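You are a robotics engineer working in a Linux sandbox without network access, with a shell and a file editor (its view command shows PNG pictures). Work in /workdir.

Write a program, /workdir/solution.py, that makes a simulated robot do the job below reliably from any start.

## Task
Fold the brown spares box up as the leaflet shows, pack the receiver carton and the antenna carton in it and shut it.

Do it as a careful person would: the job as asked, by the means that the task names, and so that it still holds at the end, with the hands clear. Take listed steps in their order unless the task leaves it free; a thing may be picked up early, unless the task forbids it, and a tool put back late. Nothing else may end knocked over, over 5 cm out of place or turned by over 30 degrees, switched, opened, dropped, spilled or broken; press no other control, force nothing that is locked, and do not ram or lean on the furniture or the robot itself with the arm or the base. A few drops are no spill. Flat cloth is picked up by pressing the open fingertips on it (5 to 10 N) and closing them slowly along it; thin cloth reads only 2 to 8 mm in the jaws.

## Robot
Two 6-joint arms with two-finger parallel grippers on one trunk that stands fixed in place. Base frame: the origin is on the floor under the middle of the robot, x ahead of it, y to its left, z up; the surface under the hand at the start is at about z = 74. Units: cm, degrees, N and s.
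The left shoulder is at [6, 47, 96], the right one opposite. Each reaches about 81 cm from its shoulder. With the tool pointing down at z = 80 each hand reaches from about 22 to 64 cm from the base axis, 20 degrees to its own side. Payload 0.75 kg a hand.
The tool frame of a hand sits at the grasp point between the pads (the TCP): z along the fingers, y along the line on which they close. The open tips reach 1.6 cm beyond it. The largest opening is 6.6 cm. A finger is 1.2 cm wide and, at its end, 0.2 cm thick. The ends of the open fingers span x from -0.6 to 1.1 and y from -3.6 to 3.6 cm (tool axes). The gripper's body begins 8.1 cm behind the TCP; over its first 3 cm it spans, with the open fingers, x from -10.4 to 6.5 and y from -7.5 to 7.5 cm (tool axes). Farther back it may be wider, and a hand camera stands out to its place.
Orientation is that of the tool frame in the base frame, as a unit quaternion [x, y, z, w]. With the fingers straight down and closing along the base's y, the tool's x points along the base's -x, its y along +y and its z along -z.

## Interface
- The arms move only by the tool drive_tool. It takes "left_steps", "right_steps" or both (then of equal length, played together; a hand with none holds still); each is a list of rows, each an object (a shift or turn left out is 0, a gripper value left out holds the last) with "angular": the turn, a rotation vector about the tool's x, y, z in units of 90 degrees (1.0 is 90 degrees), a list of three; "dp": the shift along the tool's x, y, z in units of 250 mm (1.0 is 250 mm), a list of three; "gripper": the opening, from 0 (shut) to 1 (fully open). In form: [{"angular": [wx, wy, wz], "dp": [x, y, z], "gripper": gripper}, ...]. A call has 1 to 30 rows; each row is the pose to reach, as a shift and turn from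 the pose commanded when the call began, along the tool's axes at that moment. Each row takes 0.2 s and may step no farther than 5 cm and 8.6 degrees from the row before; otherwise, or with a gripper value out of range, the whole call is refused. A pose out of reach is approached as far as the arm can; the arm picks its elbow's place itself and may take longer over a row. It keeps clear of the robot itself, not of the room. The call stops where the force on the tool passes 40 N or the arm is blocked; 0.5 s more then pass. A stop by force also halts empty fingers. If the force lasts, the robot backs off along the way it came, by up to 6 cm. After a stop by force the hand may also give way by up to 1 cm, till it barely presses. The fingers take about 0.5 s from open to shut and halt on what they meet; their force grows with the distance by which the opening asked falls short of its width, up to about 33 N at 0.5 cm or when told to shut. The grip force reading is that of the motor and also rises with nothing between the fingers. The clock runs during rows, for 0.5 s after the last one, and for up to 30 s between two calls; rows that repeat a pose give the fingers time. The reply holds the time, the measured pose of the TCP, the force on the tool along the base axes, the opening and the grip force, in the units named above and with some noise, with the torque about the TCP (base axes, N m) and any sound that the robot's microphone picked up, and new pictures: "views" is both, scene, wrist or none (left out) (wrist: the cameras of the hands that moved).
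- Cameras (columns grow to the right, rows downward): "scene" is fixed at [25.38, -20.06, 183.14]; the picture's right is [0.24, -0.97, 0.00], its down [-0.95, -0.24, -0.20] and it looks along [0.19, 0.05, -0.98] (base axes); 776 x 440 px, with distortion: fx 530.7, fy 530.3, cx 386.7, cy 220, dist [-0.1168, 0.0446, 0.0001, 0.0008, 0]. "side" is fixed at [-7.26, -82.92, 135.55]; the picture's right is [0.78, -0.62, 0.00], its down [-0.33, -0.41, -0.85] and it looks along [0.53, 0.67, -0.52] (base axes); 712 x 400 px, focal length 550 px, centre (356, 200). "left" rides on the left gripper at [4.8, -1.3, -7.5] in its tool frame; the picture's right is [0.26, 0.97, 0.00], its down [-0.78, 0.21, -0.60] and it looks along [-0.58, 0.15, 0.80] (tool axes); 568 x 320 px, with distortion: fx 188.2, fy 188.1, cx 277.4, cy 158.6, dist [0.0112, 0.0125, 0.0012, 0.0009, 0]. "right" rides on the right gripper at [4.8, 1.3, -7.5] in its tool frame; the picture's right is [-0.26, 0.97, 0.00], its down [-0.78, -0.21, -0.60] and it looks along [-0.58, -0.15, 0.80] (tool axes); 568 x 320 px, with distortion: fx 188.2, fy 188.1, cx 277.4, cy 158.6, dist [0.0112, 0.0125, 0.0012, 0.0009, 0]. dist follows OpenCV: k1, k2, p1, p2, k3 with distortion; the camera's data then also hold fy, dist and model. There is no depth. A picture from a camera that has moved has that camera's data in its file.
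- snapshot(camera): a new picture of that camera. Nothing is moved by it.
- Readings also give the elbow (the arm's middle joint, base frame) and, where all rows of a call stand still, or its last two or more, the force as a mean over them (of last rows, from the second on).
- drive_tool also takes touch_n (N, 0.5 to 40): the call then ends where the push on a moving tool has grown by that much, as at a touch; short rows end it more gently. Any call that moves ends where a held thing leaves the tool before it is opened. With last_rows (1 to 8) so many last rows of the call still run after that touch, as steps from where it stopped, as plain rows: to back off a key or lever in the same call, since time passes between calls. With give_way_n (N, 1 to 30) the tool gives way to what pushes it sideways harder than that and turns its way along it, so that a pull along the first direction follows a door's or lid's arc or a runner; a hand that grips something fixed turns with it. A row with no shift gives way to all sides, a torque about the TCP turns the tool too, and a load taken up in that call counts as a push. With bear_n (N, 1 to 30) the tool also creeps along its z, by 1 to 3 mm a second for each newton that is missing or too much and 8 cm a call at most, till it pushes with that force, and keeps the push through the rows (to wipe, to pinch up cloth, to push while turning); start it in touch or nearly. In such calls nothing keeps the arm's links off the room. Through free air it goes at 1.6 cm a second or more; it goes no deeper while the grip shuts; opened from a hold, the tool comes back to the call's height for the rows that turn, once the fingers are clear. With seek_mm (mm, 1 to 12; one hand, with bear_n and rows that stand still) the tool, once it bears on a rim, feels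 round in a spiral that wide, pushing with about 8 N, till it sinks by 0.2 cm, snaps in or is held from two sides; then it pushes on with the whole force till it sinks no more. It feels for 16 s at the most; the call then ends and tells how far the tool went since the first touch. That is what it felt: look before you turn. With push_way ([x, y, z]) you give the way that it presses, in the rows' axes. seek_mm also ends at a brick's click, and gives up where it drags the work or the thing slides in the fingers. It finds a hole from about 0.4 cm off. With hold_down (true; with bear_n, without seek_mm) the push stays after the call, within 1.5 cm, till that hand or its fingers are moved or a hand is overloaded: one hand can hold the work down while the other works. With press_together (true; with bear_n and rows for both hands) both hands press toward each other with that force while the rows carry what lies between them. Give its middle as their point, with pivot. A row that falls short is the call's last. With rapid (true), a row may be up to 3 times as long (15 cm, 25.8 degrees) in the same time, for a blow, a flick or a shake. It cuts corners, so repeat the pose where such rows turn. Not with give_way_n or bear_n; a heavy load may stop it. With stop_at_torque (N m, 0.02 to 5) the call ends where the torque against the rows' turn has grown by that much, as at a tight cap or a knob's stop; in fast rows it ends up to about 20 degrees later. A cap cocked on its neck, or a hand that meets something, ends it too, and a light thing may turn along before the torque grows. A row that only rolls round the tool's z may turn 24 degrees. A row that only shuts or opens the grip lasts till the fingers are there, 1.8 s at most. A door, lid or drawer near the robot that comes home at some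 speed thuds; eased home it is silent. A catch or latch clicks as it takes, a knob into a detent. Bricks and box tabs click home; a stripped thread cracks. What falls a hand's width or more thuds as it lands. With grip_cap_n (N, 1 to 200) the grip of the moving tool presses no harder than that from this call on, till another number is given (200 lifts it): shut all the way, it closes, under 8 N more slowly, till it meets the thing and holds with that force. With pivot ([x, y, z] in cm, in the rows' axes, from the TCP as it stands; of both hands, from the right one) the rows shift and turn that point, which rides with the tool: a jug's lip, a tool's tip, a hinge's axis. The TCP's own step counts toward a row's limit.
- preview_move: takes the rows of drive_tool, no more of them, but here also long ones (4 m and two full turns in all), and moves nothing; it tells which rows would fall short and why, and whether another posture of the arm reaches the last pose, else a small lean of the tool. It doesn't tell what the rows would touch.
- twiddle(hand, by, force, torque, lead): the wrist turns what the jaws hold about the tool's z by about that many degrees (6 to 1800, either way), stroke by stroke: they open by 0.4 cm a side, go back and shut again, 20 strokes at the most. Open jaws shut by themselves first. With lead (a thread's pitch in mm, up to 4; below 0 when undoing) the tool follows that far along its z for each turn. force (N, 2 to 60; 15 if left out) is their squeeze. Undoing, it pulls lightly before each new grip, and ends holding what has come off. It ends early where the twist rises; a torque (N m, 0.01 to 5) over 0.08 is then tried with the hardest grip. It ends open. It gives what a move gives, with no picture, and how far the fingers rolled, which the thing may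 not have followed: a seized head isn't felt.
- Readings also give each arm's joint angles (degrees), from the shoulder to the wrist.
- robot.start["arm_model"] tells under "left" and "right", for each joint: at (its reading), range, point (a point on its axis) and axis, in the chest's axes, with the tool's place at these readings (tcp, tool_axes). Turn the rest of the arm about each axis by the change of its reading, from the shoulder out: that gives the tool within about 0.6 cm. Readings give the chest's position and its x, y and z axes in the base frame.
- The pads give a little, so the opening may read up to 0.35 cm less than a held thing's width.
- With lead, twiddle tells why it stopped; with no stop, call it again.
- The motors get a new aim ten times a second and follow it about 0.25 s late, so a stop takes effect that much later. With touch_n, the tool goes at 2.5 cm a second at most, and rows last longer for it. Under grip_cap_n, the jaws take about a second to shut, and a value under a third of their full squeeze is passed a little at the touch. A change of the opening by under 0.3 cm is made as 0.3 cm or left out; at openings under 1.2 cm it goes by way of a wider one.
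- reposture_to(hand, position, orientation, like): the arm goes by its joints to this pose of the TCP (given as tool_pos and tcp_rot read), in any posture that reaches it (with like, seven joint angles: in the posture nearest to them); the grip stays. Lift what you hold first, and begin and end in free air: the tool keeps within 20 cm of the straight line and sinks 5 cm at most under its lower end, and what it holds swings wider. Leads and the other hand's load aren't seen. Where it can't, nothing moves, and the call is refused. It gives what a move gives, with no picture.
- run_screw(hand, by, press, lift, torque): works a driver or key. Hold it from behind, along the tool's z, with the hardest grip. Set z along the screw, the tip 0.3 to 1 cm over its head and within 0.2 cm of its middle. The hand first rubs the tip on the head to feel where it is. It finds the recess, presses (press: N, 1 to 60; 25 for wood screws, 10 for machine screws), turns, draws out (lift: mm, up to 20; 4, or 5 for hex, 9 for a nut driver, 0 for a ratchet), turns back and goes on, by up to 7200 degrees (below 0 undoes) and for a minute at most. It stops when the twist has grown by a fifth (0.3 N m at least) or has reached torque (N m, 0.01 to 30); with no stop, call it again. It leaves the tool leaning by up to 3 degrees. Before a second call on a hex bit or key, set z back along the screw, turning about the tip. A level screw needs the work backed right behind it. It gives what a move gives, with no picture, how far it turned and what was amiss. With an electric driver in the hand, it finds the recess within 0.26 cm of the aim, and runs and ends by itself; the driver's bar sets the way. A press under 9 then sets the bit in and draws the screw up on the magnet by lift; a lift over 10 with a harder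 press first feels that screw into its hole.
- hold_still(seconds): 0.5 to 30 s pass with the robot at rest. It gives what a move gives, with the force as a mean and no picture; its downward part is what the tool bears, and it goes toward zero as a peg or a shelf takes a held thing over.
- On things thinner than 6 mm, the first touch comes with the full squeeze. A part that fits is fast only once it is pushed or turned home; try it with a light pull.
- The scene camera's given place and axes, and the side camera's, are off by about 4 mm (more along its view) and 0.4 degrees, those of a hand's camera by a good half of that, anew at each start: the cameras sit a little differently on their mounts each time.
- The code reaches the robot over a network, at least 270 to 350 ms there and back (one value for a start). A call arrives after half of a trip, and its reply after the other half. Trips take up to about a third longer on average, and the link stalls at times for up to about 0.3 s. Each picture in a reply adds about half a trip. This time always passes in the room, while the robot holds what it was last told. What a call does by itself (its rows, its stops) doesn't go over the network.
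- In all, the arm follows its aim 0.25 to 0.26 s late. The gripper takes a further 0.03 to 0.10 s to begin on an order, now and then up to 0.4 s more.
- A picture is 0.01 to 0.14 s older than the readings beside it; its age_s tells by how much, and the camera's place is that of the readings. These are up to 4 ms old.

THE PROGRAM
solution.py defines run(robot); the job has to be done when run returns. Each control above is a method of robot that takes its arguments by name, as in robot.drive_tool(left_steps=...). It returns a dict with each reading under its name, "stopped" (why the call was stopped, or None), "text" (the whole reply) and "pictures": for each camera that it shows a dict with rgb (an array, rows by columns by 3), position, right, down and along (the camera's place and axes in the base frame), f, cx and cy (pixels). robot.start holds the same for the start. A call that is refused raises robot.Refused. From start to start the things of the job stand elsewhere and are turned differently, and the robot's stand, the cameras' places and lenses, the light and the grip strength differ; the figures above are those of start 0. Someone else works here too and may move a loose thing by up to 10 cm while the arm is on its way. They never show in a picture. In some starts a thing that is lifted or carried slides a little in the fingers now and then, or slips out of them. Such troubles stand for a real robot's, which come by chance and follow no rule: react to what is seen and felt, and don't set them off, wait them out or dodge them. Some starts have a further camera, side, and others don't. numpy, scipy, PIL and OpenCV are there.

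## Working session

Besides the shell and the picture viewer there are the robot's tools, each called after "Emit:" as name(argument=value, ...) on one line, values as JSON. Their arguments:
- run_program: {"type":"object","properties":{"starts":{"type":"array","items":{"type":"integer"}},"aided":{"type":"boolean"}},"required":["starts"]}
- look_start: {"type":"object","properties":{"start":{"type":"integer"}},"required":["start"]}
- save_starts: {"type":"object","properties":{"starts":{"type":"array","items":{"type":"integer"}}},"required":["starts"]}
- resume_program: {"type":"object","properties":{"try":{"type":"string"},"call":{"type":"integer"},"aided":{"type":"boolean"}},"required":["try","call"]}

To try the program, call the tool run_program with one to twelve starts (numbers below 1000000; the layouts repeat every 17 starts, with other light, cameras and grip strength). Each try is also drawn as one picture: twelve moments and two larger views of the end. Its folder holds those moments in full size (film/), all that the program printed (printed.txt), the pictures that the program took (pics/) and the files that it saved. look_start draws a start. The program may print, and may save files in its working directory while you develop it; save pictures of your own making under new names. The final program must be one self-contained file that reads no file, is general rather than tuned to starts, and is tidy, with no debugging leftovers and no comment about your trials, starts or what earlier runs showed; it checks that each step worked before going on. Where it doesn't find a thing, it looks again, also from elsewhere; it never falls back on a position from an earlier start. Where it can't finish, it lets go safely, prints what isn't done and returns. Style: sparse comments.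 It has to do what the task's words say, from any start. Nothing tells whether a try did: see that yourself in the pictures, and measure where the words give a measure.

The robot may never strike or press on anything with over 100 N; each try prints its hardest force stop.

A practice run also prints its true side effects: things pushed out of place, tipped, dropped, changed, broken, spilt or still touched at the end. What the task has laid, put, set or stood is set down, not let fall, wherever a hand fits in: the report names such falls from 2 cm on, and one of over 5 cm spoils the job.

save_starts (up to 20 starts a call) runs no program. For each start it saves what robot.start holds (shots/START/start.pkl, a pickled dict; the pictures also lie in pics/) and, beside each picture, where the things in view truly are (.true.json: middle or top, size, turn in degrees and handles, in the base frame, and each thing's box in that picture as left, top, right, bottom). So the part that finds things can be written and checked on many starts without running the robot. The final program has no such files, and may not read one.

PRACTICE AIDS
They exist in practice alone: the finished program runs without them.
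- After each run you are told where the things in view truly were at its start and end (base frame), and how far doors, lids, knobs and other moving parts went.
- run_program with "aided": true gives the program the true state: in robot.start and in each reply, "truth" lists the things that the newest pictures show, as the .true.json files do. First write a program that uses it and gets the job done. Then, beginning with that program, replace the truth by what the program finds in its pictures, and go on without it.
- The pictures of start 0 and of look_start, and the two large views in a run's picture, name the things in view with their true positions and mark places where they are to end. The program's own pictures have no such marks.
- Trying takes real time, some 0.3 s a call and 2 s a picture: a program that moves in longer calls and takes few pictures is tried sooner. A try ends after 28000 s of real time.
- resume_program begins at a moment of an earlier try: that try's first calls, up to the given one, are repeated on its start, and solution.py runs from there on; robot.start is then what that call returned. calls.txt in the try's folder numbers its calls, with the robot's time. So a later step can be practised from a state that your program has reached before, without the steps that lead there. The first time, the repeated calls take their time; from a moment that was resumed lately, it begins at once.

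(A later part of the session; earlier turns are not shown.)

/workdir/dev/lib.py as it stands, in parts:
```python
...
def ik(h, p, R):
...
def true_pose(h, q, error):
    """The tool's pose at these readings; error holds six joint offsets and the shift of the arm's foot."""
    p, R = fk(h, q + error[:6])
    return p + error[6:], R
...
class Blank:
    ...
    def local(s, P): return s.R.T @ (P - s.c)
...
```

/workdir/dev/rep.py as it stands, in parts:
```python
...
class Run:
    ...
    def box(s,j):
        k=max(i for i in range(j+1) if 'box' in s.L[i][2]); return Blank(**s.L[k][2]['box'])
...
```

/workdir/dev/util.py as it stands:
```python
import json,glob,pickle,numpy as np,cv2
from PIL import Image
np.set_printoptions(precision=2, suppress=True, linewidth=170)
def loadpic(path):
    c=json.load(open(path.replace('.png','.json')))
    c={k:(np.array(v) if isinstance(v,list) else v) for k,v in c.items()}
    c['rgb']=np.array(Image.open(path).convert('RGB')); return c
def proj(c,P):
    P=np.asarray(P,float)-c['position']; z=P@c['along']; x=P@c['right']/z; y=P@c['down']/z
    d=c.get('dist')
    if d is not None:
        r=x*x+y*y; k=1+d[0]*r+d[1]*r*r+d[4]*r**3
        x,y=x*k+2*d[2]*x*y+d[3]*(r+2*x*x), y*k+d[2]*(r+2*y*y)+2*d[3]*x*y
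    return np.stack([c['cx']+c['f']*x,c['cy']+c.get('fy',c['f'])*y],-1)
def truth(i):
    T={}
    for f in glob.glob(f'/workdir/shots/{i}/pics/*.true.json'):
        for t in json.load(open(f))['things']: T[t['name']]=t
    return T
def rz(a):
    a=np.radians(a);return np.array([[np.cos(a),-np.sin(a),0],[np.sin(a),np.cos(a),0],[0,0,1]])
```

```bash
cd /workdir; cut -c1-200 runs/057_start0/dbg.txt | sed -n '5,200p' | grep -v confirm
```

```text
[383] above [0.03 4.21 7.49] | (38.7,0.7,180) d(0.1,-0.3,0) SN=74 SF=74 ENf=78 ENb=82 EFf=79 EFb=78 fro=38 inn=15
[386] braced [-0.22  4.18  4.05] 2.28 0.0 | (38.7,0.7,180) d(0.1,-0.3,0) SN=92 SF=91 ENf=88 ENb=83 EFf=87 EFb=80 fro=32 inn=15
[389] up | (39.1,0.5,178) d(-0.3,-0.1,-2) SN=92 SF=91 ENf=90 ENb=83 EFf=90 EFb=82 fro=90 top=5 inn=20
  left the tool
[397] rolled [-4.23  0.19  0.37] 4.16 0.9 | (39.1,0.5,178) d(-0.3,-0.1,-2) SN=91 SF=90 ENf=90 ENb=82 EFf=90 EFb=82 fro=90 top=98 inn=41
  left the tool
  left the tool
[405] shut 0.82 [-3.86 -8.08  2.12] 32.6 | (39.0,0.3,179) d(-0.2,0.1,-1) SN=88 SF=88 ENf=90 ENb=81 EFf=90 EFb=78 fro=90 top=73 inn=107
[413] landed [ 4.47 -8.19  6.26] [-3.87 -8.54  2.11] | (39.0,0.5,180) d(-0.2,-0.4,0) SN=88 SF=88 ENf=90 ENb=81 EFf=90 EFb=78 fro=90 top=73 inn=107
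  [415] NOTE ['heard: click, click']
[416] pressed [ 4.5  -8.14  6.02] [-0.4, -5.3, 18.6] [-3.63 -8.76  0.87] [1.0, -3.0, 7.5] 6.2 | (39.1,0.6,181) d(-0.3,-0.5,1) SN=89 SF=89 ENf=90 ENb=81 EFf=90 EFb=78 fro=90 top=90 inn=91
[423] open 5.0 [-4.2  -7.05  1.51] 0.1 | (39.1,0.7,181) d(-0.3,-0.6,1) SN=89 SF=89 ENf=90 ENb=81 EFf=90 EFb=78 fro=90 top=89 inn=90
[426] look 0.86 fro:90 | (39.1,0.7,181) d(-0.0,-0.2,-0) ENf=90 EFf=90 fro=90 top=89 inn=90
== [426] fold the back wall up
[438] ear [ 0.02  0.28 -0.24] | (39.1,0.7,181) d(-0.0,-0.2,-0) SN=89 SF=89 ENf=90 ENb=167 EFf=90 EFb=78 fro=90 top=89 inn=90
[444] ear [ 0.16 -0.16 -0.14] | (39.1,0.7,181) d(-0.0,-0.2,-0) SN=89 SF=89 ENf=90 ENb=91 EFf=90 EFb=160 fro=90 top=89 inn=90
[450] look 0.86 ENb:89 EFb:89 | (39.1,0.6,180) d(0.0,-0.1,-1) ENf=90 EFf=90 fro=90 top=89 inn=90
[462] look 0.84  | (39.6,8.0,180) d(0.1,-0.2,-1) SN=89 ENf=90 EFf=90 fro=90 top=89 inn=90
[464] hover (0, -1) | (39.6,8.0,180) d(0.1,-0.2,-1) SN=89 SF=89 ENf=90 ENb=91 EFb=88 fro=90 top=89
[478] rolled [-0.08  0.55  0.09] [array([0.02, 0.06, 0.04]), 4.97, 8.5, (4.94, 7.9), (4.92, 7.0), (4.9, 6.3), (4.87, 5.3), (4.83, 9.8), (4.79, 8.3), (4.74, 6.7)] | (39.7,7.9,180) d(-0.0,-0.1,-1) SN=89
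[482] look 0.81  | (40.0,8.1,180) d(0.0,-0.2,0) SN=89 ENf=90 EFf=90 fro=90 top=89 inn=90 fla=18
[493] up 88 | (40.0,8.2,180) d(0.0,-0.3,0) SN=89 SF=89 ENf=90 EFf=90 fro=90 top=90 inn=90 bac=87 lid=15 fla=24
[505] look 0.81  | (39.9,8.2,180) d(0.1,-0.3,-0) SN=89 ENf=90 EFf=90 fro=90 top=90 inn=90 fla=20
== [505] fold the far wing in
[517] look 0.80  | (39.5,8.1,180) d(0.0,-0.2,-1) SN=89 ENf=90 EFf=90 fro=90 top=90 inn=90 fla=20
[520] hover (1, 0) | (39.5,8.1,180) d(0.0,-0.2,-1) SN=89 SF=89 ENb=91 EFf=90 EFb=88 inn=90 fla=20
[534] rolled [-0.36  0.12  0.11] [array([-0.13, -0.02, -0.01]), 5.57, 9.2, (5.55, 9.9), (5.52, 8.5), (5.47, 9.9), (5.41, 7.6), (5.35, 5.9), (5.17, 5.3), (4.53, 0.0)] | (39.4,8.1,180) d(0.1,-0.2,-1) SN
[539] look 0.83  | (39.4,8.0,179) d(0.0,-0.2,-0) SN=89 ENf=90 EFf=90 fro=90 top=90 inn=90 fla=20
[554] over [-0.07  0.19 -0.13] | (39.4,7.9,179) d(0.0,-0.1,-0) SN=89 SF=89 ENb=91 EFb=88 fro=90 top=90 inn=90 WF=165 fla=20
[561] look 0.86 WF:91 | (39.4,7.9,179) d(0.1,-0.2,-0) SN=89 ENf=90 EFf=90 fro=90 top=90 inn=90 WF=91 fla=20
== [561] fold the near wing in
[564] hover (-1, 0) | (39.4,7.9,179) d(0.1,-0.2,-0) SN=89 SF=89 ENf=90 ENb=91 EFb=88 top=90 inn=90 WF=91 fla=20
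[578] rolled [-0.02 -0.06  0.12] [array([0.04, 0.01, 0.02]), 5.06, 9.2, (5.04, 8.3), (5.02, 7.7), (5.0, 6.9), (4.96, 5.3), (4.93, 4.7), (4.86, 7.5), (4.82, 6.0)] | (39.6,8.1,179) d(-0.1,-0.4,-0) SN=89
[583] look 0.86  | (40.3,8.5,179) d(0.1,-0.2,0) SN=89 ENf=90 EFf=90 fro=90 top=90 inn=90 WN=19 WF=91 fla=20
[599] over [ 0.03 -0.17  0.  ] | (40.3,8.4,179) d(0.1,-0.1,0) SN=89 SF=89 ENb=90 EFb=88 fro=90 top=90 inn=90 WN=160 WF=91 fla=20
[607] look 0.86 WN:91 | (40.3,8.3,180) d(0.1,-0.2,1) SN=89 ENf=90 EFf=90 fro=90 top=90 inn=90 WN=88 fla=20
== [607] fold the flap in
[622] over [-0.18  0.11 -0.13] | (40.4,8.1,180) d(0.0,-0.0,1) SN=89 SF=89 ENb=90 EFb=88 fro=90 top=90 inn=90 WN=88 WF=91 fla=106
[630] look 0.86  | (40.3,8.2,179) d(0.1,-0.2,0) SN=89 ENf=90 EFf=90 fro=90 top=90 inn=90 WN=88 WF=91 fla=57
[630] flap 55 | (40.3,8.2,179) d(0.1,-0.2,0) SN=89 ENf=90 EFf=90 fro=90 top=90 inn=90 WN=88 WF=91 fla=57
== [630] pack the receiver carton
[632] hover receiver 37.0 53.0 0 0.81 ([36.4, 53.1, 74.8], 0.0)
[636] gripped 5.05 16.0 [ 0.27 -0.04  0.35] | (40.3,8.2,179) d(0.1,-0.2,0) fro=90 fla=57
[644] down 5.06 15.5 [ 0.11 -0.02  0.79] | (40.3,8.2,179) d(0.1,-0.2,0) SN=89 SF=89 ENf=90 ENb=90 EFf=90 EFb=88 fro=90 top=90 inn=90 WF=91
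[649] look 0.86  | (40.3,8.2,179) d(0.1,-0.2,0) SN=89 ENf=90 EFf=90 fro=90 top=90 inn=90 WN=88 WF=91 fla=57
  carton [0.06 2.77 0.  ] 177 0.8147824 (array([0.41, 2.93, 1.1 ]), np.float64(-1.0), 0)
== [649] pack the antenna carton
[651] hover antenna 37.2 43.2 0 0.35 ([36.5, 43.2, 74.8], 0.0)
[653] scene antenna 36.8 43.5 0 0.65
[655] hover antenna 37.2 43.2 0 0.48 ([36.5, 43.2, 74.8], 0.0)
[659] gripped 4.06 15.0 [ 0.11 -0.05  0.35] | (40.3,8.2,179) d(0.1,-0.2,0) SN=89 ENf=90 EFf=90 fro=90 top=90 inn=90
[667] down 4.06 15.2 [-0.05 -0.02  0.77] | (40.3,8.2,179) d(0.1,-0.2,0) SN=89 SF=89 ENf=90 ENb=90 EFf=90 EFb=88 fro=90 top=90 inn=90 WF=91
[672] look 0.85  | (40.3,8.2,179) d(0.1,-0.2,0) SN=89 ENf=90 EFf=90 fro=90 top=90 inn=90 WN=88 WF=91 fla=57
  carton [ 0.41 -3.24  0.  ] 0 0.45245323 (array([ 0.6 , -2.88,  1.1 ]), np.float64(0.0), 0)
== [672] shut the lid
[684] up | (40.3,8.2,179) d(0.1,-0.2,0) SN=89 SF=89 ENf=90 EFf=90 fro=90 top=90 inn=90 bac=90 lid=30 WN=88 WF=91 fla=98
[689] bent | (40.3,8.2,179) d(0.1,-0.2,0) SN=89 SF=89 ENf=90 ENb=90 EFf=90 EFb=88 fro=90 top=90 inn=90 bac=14 lid=8 WF=91
[695] watch 61 55 | (40.3,8.2,179) d(-0.6,-0.9,-3) SN=89 SF=89 ENf=90 ENb=90 EFf=90 EFb=88 fro=90 top=90 inn=90 bac=14 lid=8 WF=91
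[699] horn [-0.11 -7.15  6.75] | (40.3,8.2,179) d(-0.6,-0.9,-3) SN=89 SF=89 ENf=90 ENb=90 EFf=90 EFb=88 fro=90 top=90 inn=90 bac=14 lid=8 WN=88
[701] in [ 0.09 -6.97  6.46] | (40.3,8.2,179) d(-0.6,-0.9,-3) SN=89 SF=89 ENf=90 ENb=90 EFf=90 EFb=88 fro=90 top=90 inn=90 bac=14 lid=8 WN=88
[703] in [-0.01 -7.65  6.4 ] | (40.3,8.2,179) d(-0.6,-0.9,-3) SN=89 SF=89 ENf=90 ENb=90 EFf=90 EFb=88 fro=90 top=90 inn=90 bac=14 lid=8 WF=91
[705] watch 80 90 | (40.3,8.2,179) d(-0.1,-0.2,3) SN=89 SF=89 ENf=90 ENb=90 EFf=90 EFb=88 fro=90 top=90 inn=90 bac=14 lid=8 WF=91
[708] shut [ 0.31 -6.37  5.71] | (40.3,8.2,179) d(-0.1,-0.2,3) SN=89 SF=89 ENf=90 ENb=90 EFf=90 EFb=88 fro=90 top=90 inn=90 bac=14 lid=8 WF=91
[714] look 0.58 bac:60 lid:90 | (40.3,8.2,179) d(-0.2,-0.5,2) SN=89 ENf=90 EFf=90 fro=90 top=90 inn=90 lid=8 WN=88 WF=91 fla=63
!! [714] the lid sprang open
[715]  | (40.3,8.2,179) d(-0.2,-0.5,2) SN=89 ENf=90 EFf=90 fro=90 top=90 inn=90 lid=8 WN=88 WF=91 fla=63
[716] look 0.80  | (40.3,8.2,179) d(-0.0,-0.4,1) SN=89 ENf=90 EFf=90 fro=90 top=90 inn=90 lid=8 WN=88 WF=91 fla=63
  believed {'SF': 89, 'SN': 89, 'inn': 92, 'ENb': 89, 'EFb': 89, 'ENf': 90, 'EFf': 90, 'fro': 90, 'top': 88, 'fla': 90, 'WF': 91, 'WN': 70, 'bac': 60, 'lid': 90}
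[727] bent | (40.3,8.2,179) d(-0.0,-0.4,1) SN=89 SF=89 ENf=90 ENb=90 EFf=90 EFb=88 fro=90 top=90 inn=90 bac=13 lid=7 WN=88
[733] watch 73 55 | (40.3,8.2,179) d(-0.1,0.0,1) SN=89 SF=89 ENf=90 ENb=90 EFf=90 EFb=88 fro=90 top=90 inn=90 bac=13 lid=7 WF=91
[737] horn [ 0.14 -7.21  6.71] | (40.3,8.2,179) d(-0.1,0.0,1) SN=89 SF=89 ENf=90 ENb=90 EFf=90 EFb=88 fro=90 top=90 inn=90 bac=13 lid=7 WN=88
[739] in [ 0.45 -7.02  6.33] | (40.3,8.2,179) d(-0.1,0.0,1) SN=89 SF=89 ENf=90 ENb=90 EFf=90 EFb=88 fro=90 top=90 inn=90 bac=13 lid=7 WN=88
[741] in [ 0.22 -7.66  6.33] | (40.3,8.2,179) d(-0.1,0.0,1) SN=89 SF=89 ENf=90 ENb=90 EFf=90 EFb=88 fro=90 top=90 inn=90 bac=13 lid=7 WN=88
[743] watch 76 90 | (40.3,8.2,179) d(-0.0,-0.1,1) SN=89 SF=89 ENf=90 ENb=90 EFf=90 EFb=88 fro=90 top=90 inn=90 bac=13 lid=7 WN=88
[746] shut [ 0.37 -6.31  5.68] | (40.3,8.2,179) d(-0.0,-0.1,1) SN=89 SF=89 ENf=90 ENb=90 EFf=90 EFb=88 fro=90 top=90 inn=90 bac=13 lid=7 WN=88
[752] look 0.60 bac:60 lid:90 | (40.3,8.2,179) d(-0.0,-0.4,1) SN=89 ENf=90 EFf=90 fro=90 top=90 inn=90 lid=7 WN=88 WF=91 fla=63
!! [752] the lid sprang open
[753]  | (40.3,8.2,179) d(-0.0,-0.4,1) SN=89 ENf=90 EFf=90 fro=90 top=90 inn=90 lid=7 WN=88 WF=91 fla=63
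[754] look 0.81  | (40.3,8.2,179) d(-0.0,-0.4,1) SN=89 ENf=90 EFf=90 fro=90 top=90 inn=90 lid=7 WN=88 WF=91 fla=63
  believed {'SF': 89, 'SN': 89, 'inn': 92, 'ENb': 89, 'EFb': 89, 'ENf': 90, 'EFf': 90, 'fro': 90, 'top': 88, 'fla': 90, 'WF': 91, 'WN': 70, 'bac': 60, 'lid': 90}
[765] bent | (40.3,8.2,179) d(-0.0,-0.4,1) SN=89 SF=89 ENf=90 ENb=90 EFf=90 EFb=88 fro=90 top=90 inn=90 bac=13 lid=7 WN=88
[771] watch 73 55 | (40.4,8.2,179) d(-0.1,0.1,1) SN=89 SF=89 ENf=90 ENb=90 EFf=90 EFb=88 fro=90 top=90 inn=90 bac=13 lid=7 WF=91
[775] horn [ 0.11 -7.02  6.68] | (40.4,8.2,179) d(-0.1,0.1,1) SN=89 SF=89 ENf=90 ENb=90 EFf=90 EFb=88 fro=90 top=90 inn=90 bac=13 lid=7 WN=88
[777] in [ 0.37 -6.84  6.38] | (40.4,8.2,179) d(-0.1,0.1,1) SN=89 SF=89 ENf=90 ENb=90 EFf=90 EFb=88 fro=90 top=90 inn=90 bac=13 lid=7 WN=88
[779] in [ 0.26 -7.56  6.29] | (40.4,8.2,179) d(-0.1,0.1,1) SN=89 SF=89 ENf=90 ENb=90 EFf=90 EFb=88 fro=90 top=90 inn=90 bac=13 lid=7 WN=88
[781] watch 78.0 90 | (40.4,8.2,179) d(-0.1,-0.2,1) SN=89 SF=89 ENf=90 ENb=90 EFf=90 EFb=88 fro=90 top=90 inn=90 bac=13 lid=7 WN=88
[784] shut [ 0.54 -6.24  5.77] | (40.4,8.2,179) d(-0.1,-0.2,1) SN=89 SF=89 ENf=90 ENb=90 EFf=90 EFb=88 fro=90 top=90 inn=90 bac=13 lid=7 WN=88
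[790] look 0.60 bac:60 lid:90 | (40.4,8.2,179) d(-0.1,-0.4,1) SN=89 ENf=90 EFf=90 fro=90 top=90 inn=90 lid=7 WN=88 WF=91 fla=63
!! [790] the lid sprang open
[791]  | (40.4,8.2,179) d(-0.1,-0.4,1) SN=89 ENf=90 EFf=90 fro=90 top=90 inn=90 lid=7 WN=88 WF=91 fla=63
[792] look 0.81  | (40.4,8.2,179) d(-0.1,-0.4,1) SN=89 ENf=90 EFf=90 fro=90 top=90 inn=90 lid=7 WN=88 WF=91 fla=63
  believed {'SF': 89, 'SN': 89, 'inn': 92, 'ENb': 89, 'EFb': 89, 'ENf': 90, 'EFf': 90, 'fro': 90, 'top': 88, 'fla': 90, 'WF': 91, 'WN': 70, 'bac': 60, 'lid': 90}
[803] bent | (40.3,8.2,179) d(-0.0,-0.4,1) SN=89 SF=89 ENf=90 ENb=90 EFf=90 EFb=88 fro=90 top=90 inn=90 bac=13 lid=7 WN=88
[809] watch 73 55 | (40.3,8.2,179) d(-0.0,0.0,1) SN=89 SF=89 ENf=90 ENb=90 EFf=90 EFb=88 fro=90 top=90 inn=90 bac=13 lid=7 WF=91
[813] horn [-0.04 -7.13  6.72] | (40.3,8.2,179) d(-0.0,0.0,1) SN=89 SF=89 ENf=90 ENb=90 EFf=90 EFb=88 fro=90 top=90 inn=90 bac=13 lid=7 WN=88
[815] in [ 0.23 -6.93  6.44] | (40.3,8.2,179) d(-0.0,0.0,1) SN=89 SF=89 ENf=90 ENb=90 EFf=90 EFb=88 fro=90 top=90 inn=90 bac=13 lid=7 WN=88
[817] in [ 0.04 -7.55  6.38] | (40.3,8.2,179) d(-0.0,0.0,1) SN=89 SF=89 ENf=90 ENb=90 EFf=90 EFb=88 fro=90 top=90 inn=90 bac=13 lid=7 WN=88
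[819] watch 76 90 | (40.3,8.2,179) d(-0.0,-0.2,2) SN=89 SF=89 ENf=90 ENb=90 EFf=90 EFb=88 fro=90 top=90 inn=90 bac=13 lid=7 WN=88
[822] shut [ 0.24 -6.32  5.67] | (40.3,8.2,179) d(-0.0,-0.2,2) SN=89 SF=89 ENf=90 ENb=90 EFf=90 EFb=88 fro=90 top=90 inn=90 bac=13 lid=7 WN=88
[828] look 0.60 bac:60 lid:90 | (40.3,8.2,179) d(-0.0,-0.4,1) SN=89 ENf=90 EFf=90 fro=90 top=90 inn=90 lid=7 WN=88 WF=91 fla=63
!! [828] the lid sprang open
[829]  | (40.3,8.2,179) d(-0.0,-0.4,1) SN=89 ENf=90 EFf=90 fro=90 top=90 inn=90 lid=7 WN=88 WF=91 fla=63
```

```bash
cd /workdir && cat > dev/tips.py <<'E'
import sys; sys.path.insert(0,'/workdir/dev')
from rep import *
r=Run(sys.argv[1]); h=sys.argv[2]
for j in range(int(sys.argv[3]),int(sys.argv[4])+1):
    e=r.L[j]; l=r.last[j]
    if e[0]=='snapshot' or h+'_steps' not in e[1]: continue
    p,R=true_pose(h,ik(h,np.array(l[h+'_tool_pos']),Rot.from_quat(l[h+'_tcp_rot']).as_matrix()),e[5][h]); b=r.box(j); a=e[4][h]
    print(j,len(e[1][h+'_steps']),'tip',b.local(p+R@[.4,0,1.6]),'aim',b.local(a[0]+a[1]@[.4,0,1.6]),'F',b.R.T@l[h+'_wrist_force'],'w',l[h+'_grip_width'],e[2].get('stopped') or '')
E
python3 dev/tips.py 057 right 673 693; python3 dev/rep.py 057 3 672 684 689 && echo ok; grep -n "shut the lid\|close\|bent\|up |" runs/050*/dbg.txt | tail -8 | cut -c1-200
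```

```text
679 16 tip [ 0.18 35.69  6.93] aim [ 0. 36.  7.] F [-1.73  1.57  3.  ] w 0.0 
680 6 tip [-0.18 35.    1.66] aim [-0.  35.   1.5] F [4.68 1.08 4.4 ] w 0.0 
681 16 tip [ 0.3  27.2  14.04] aim [ 0.   26.98 14.32] F [ 1.38  0.92 -4.1 ] w 0.0 
682 24 tip [ 0.58 -2.04 18.41] aim [-0.   -3.41 18.54] F [1.06 2.32 2.9 ] w 0.0 
683 2 tip [ 0.7  -2.07 18.31] aim [-0.   -3.41 18.54] F [0.95 2.92 3.8 ] w 0.0 
685 17 tip [ 0.3  25.48 15.83] aim [ 0.   25.61 15.94] F [-0.48 -1.41  3.4 ] w 0.0 
686 7 tip [ 0.09 22.94 10.43] aim [ 0.   22.98 10.43] F [5.94 3.4  2.7 ] w 0.0 
687 14 tip [-0.14  5.25 16.95] aim [-0.    5.08 17.32] F [5.88 6.8  0.9 ] w 0.0 
688 7 tip [-0.14  6.21 10.38] aim [-0.    6.02 10.35] F [ 5.87  7.5  -0.3 ] w 0.0 
690 14 tip [-0.04  6.39  6.7 ] aim [-0.    6.59  6.78] F [6.19 6.31 2.6 ] w 5.73 
693 4 tip [-0.07  6.23  6.58] aim [-0.    6.49  6.3 ] F [2.55 3.04 2.5 ] w 6.03 
ok
8:[374] up | (38.7,-0.9,177) d(0.2,-0.5,0) t1 SN=91 SF=92 ENf=90 ENb=71 EFf=90 EFb=77 fro=90 top=8 inn=25
29:[484] up | (39.5,8.2,177) d(0.3,-0.9,0) SN=89 SF=89 ENf=91 EFf=91 fro=90 top=90 inn=89 bac=88 lid=12 fla=27
30:[485] up | (39.5,8.2,177) d(0.3,-0.9,0) SN=89 SF=89 ENf=91 EFf=91 fro=90 top=90 inn=89 bac=88 lid=12 fla=27
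71:[699] up | (39.4,8.6,180) d(-0.8,-0.9,-2) SN=89 SF=89 ENf=90 EFf=90 fro=90 top=90 inn=89 bac=90 lid=29 WN=93 WF=91 fla=85
73:[705] bent | (39.4,8.6,180) d(-0.8,-0.9,-2) SN=89 ENf=90 ENb=90 EFf=90 EFb=90 fro=90 top=90 inn=89 bac=90 lid=26 WN=93 WF=91
74:[706] bent | (39.4,8.6,180) d(-0.8,-0.9,-2) SN=89 ENf=90 ENb=90 EFf=90 EFb=90 fro=90 top=90 inn=89 bac=90 lid=26 WN=93 WF=91
75:== [706] shut the lid
76:[708] cup | (39.4,8.6,180) d(-0.8,-0.9,-2) SN=89 ENf=90 ENb=90 EFf=90 EFb=90 fro=90 top=91 inn=88 bac=90 lid=55 WN=93 fla=53
```

View /workdir/a.png

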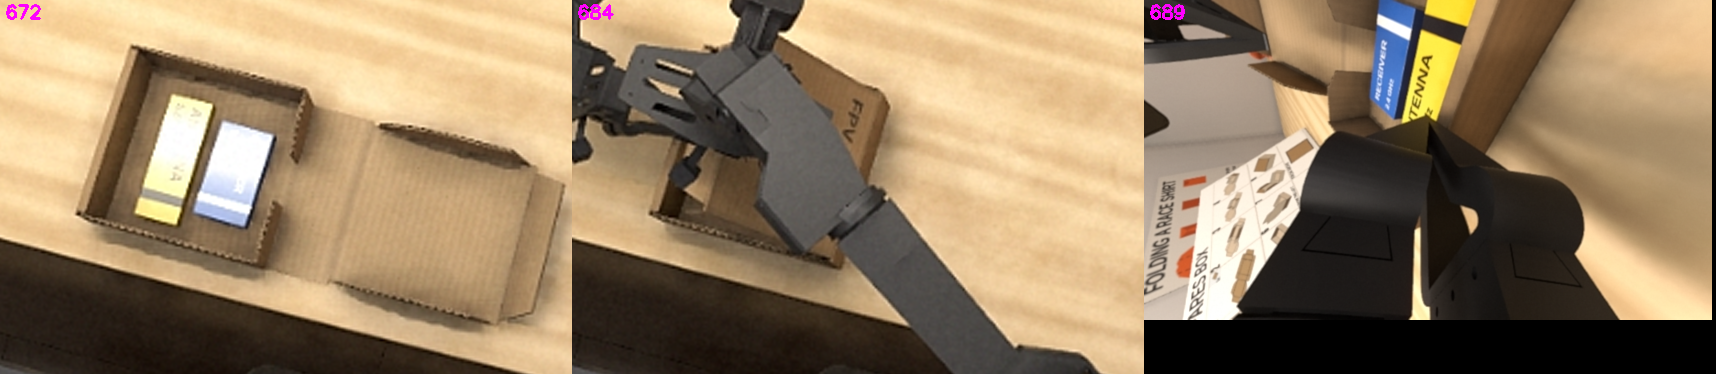

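```bash
cd /workdir && python3 dev/tips.py 050 right 690 708; grep -n -A16 "def rear" dev/job_old.py | cut -c1-220
```

```text
694 19 tip [-0.04 35.51  6.86] aim [-0. 36.  7.] F [-2.05  1.18  3.2 ] w 0.0 
695 6 tip [-0.12 35.06  1.51] aim [-0.  35.   1.5] F [4.57 1.72 3.5 ] w 0.0 
696 16 tip [ 0.22 27.12 14.22] aim [-0.   26.98 14.32] F [ 0.43  0.68 -3.9 ] w 0.0 
697 24 tip [-0.43 -2.23 19.55] aim [-0.   -3.41 18.54] F [4.76 6.52 2.1 ] w 0.0 
698 2 tip [-0.43 -2.2  19.52] aim [-0.   -3.41 18.54] F [4.05 6.35 2.9 ] w 0.0 
700 17 tip [ 0.26 25.74 15.78] aim [ 0.   25.61 15.94] F [-0.63 -0.78  2.6 ] w 0.0 
702 7 tip [ 0.06 22.88 10.58] aim [ 0.   22.98 10.43] F [6.   2.37 2.7 ] w 0.0 
703 14 tip [-0.12  5.4  16.78] aim [-0.    5.08 17.32] F [6.19 7.16 1.4 ] w 0.0 
704 7 tip [-0.23  6.08 10.45] aim [-0.    6.02 10.35] F [6.91 7.83 2.3 ] w 0.0 
707 14 tip [-0.06  6.24  7.22] aim [-0.    6.59  6.78] F [5.22 5.5  5.7 ] w 5.82 
274:    def rear(s):
275-        H = s.R; k = 1; way = lid_point; ori = lambda t: lean(0, np.interp(t, (70, 125), (50, 25))); R = ori(0)
276-        s.look('packed'); s.steady()
277-        H.travel(*H.at((0, 36, 7), R, k, grip=0)); H.go(H.at((0, 35, 1.5), R, k), v=1.5, hold=2, free=True)
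278-        H.go(*[H.at(way(a, 2, c=62, r=2), R, k) for a in (0, 8, 16, 24, 32)], v=1.2, hold=1, free=True)
279-        H.go(*[H.at(way(min(t, 90), max(t - 90, 5), c=62, r=2), ori(t), k) for t in range(40, 129, 8)], v=2, hold=2, free=True)
280-        peek(s, 'scene', 'up') #D
281-        H.go(*[H.at(way(a, b, c=56, r=2), ori(a + b), k) for a, b in ((85, 33), (78, 29), (70, 25), (62, 22), (54, 19), (46, 16), (38, 14), (30, 12))], v=2.5, hold=1, free=True)
282-        peek(s, 'scene', 'rest') #D
283-        R = lean(0, 55); H.go(H.at(way(25, 10, 16), R, k), H.at(way(28, 12, 12), R, k), v=2, hold=1, free=True)
284-        H.go(*[H.at(way(a, 18, 12), R, k) for a in range(40, 91, 10)], v=2, hold=1, free=True)
285-        H.go(H.at(way(90, 28, 10), lean(0, 45), k), H.at(way(90, 32, 5.2), lean(0, 35), k), v=1.5, hold=1, free=True)
286-        peek(s, 'scene', 'bent'); peek(s, 'left', 'bent') #D
287-    def cup(s, phi, d=5.2):
288-        P = lid_point(89, 91 - phi, d)
289-        return s.R.at(P, lean(0, 35), 1, grip=min((8.95 - P[1]) / cd(35), OPEN))
290-    def tuck(s):
```

```bash
cd /workdir && sed -n '72p;76,84p' runs/050*/dbg.txt | cut -c1-200; cat runs/044*/printed.txt | cut -c1-200 | head -40
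```

```text
[701] rest | (39.4,8.6,180) d(-0.8,-0.9,-2) SN=89 SF=89 ENf=90 ENb=89 EFf=90 fro=90 top=90 inn=89 lid=13 WN=93 WF=91 fla=54
[708] cup | (39.4,8.6,180) d(-0.8,-0.9,-2) SN=89 ENf=90 ENb=90 EFf=90 EFb=90 fro=90 top=91 inn=88 bac=90 lid=55 WN=93 fla=53
[713] horn | (39.4,8.8,180) d(-0.8,-1.1,-2) ENf=90 ENb=90 EFf=90 EFb=90 fro=90 top=91 inn=88 bac=90 lid=61 WN=93 WF=91 fla=53
[714] horn | (39.4,8.8,180) d(-0.8,-1.1,-2) ENf=90 ENb=90 EFf=90 EFb=90 fro=90 top=91 inn=88 bac=90 lid=61 WN=93 WF=91 fla=53
[717] horn [-0.2  -7.69  6.55] | (39.5,8.9,180) d(-0.9,-1.2,-2) ENf=90 ENb=90 EFf=90 EFb=90 fro=90 top=91 inn=88 bac=90 lid=58 WN=93 WF=91 fla=108
[719] in | (39.5,9.0,180) d(-0.9,-1.3,-2) SN=89 ENf=90 ENb=90 EFf=90 EFb=90 fro=90 top=91 inn=88 bac=90 lid=61 WN=93 fla=112
[722] in | (39.9,9.3,180) d(-1.3,-1.6,-2) SN=89 ENf=90 ENb=90 EFb=90 fro=90 top=91 inn=88 bac=90 lid=54 WN=93 WF=91 fla=35
[723] in | (39.9,9.3,180) d(-1.3,-1.6,-2) SN=89 ENf=90 ENb=90 EFb=90 fro=90 top=91 inn=88 bac=90 lid=54 WN=93 WF=91 fla=35
[726] shut [-0.45 -7.23  6.37] | (40.1,9.6,183) d(-1.5,-1.9,1) t8 SN=89 ENf=90 ENb=89 EFf=90 EFb=89 fro=90 top=91 inn=88 bac=86 lid=74 WN=92 fla=126
[732] look shut 0.43 0.51 | (38.9,5.6,185) d(0.3,-0.6,0) SN=89 ENf=90 EFf=90 fro=90 top=91 inn=88 lid=39 WN=92 fla=73
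[534] cup | 40.6 5.5 175.0  top=85 fro=90 inn=95 lid=56 bac=90 fla=55 EFb=91 ENb=91 WF=90 WN=88 SF=89 SN=89
[538] cup | 40.7 5.8 175.0  bac=90 fla=55 lid=67 top=85 EFb=91 ENb=91 fro=90 inn=95 WF=90 WN=88 SF=89 SN=89
[540] horn | 40.7 5.8 175.0  bac=90 fla=55 top=85 lid=68 EFb=91 ENb=91 fro=90 inn=95 WF=90 WN=88 SF=89 SN=89
[542] horn | 40.8 5.8 175.0  fla=69 top=85 bac=90 fro=90 inn=95 lid=67 EFb=91 ENb=91 WF=90 WN=88 SF=89 SN=89
[544] horn [-0.05 -7.72  6.49] | 40.8 5.9 175.0  top=85 fla=104 inn=95 bac=90 fro=90 lid=65 EFb=91 ENb=91 WF=90 WN=88 SF=89 SN=89
[546] in | 40.9 6.1 175.0  top=85 fla=108 bac=90 inn=95 fro=90 lid=66 EFb=90 ENb=91 WF=90 WN=88 SF=89 SN=89
[548] in | 40.9 6.1 175.0  fla=94 top=85 bac=88 inn=95 fro=90 EFb=90 ENb=91 lid=79 WF=90 WN=88 SF=89 SN=89
[552] shut [ 0.33 -6.2   5.65] | 40.9 6.1 175.0  top=85 bac=88 fla=86 inn=95 fro=90 EFb=90 ENb=90 lid=94 WN=88 SN=90 WF=90 SF=90
[556] shut | 40.9 6.1 175.0  top=85 inn=94 fla=85 fro=90 lid=94 WN=88 SN=90 WF=89 SF=90 bac=88 ENb=90 EFb=90
[559] free | 40.8 6.1 175.0  top=85 fro=90 inn=94 fla=85 SN=90 WN=88 lid=94
[561] free | 40.8 6.1 175.0  top=85 fro=90 inn=94 fla=85 SN=90 WN=88 lid=94
```

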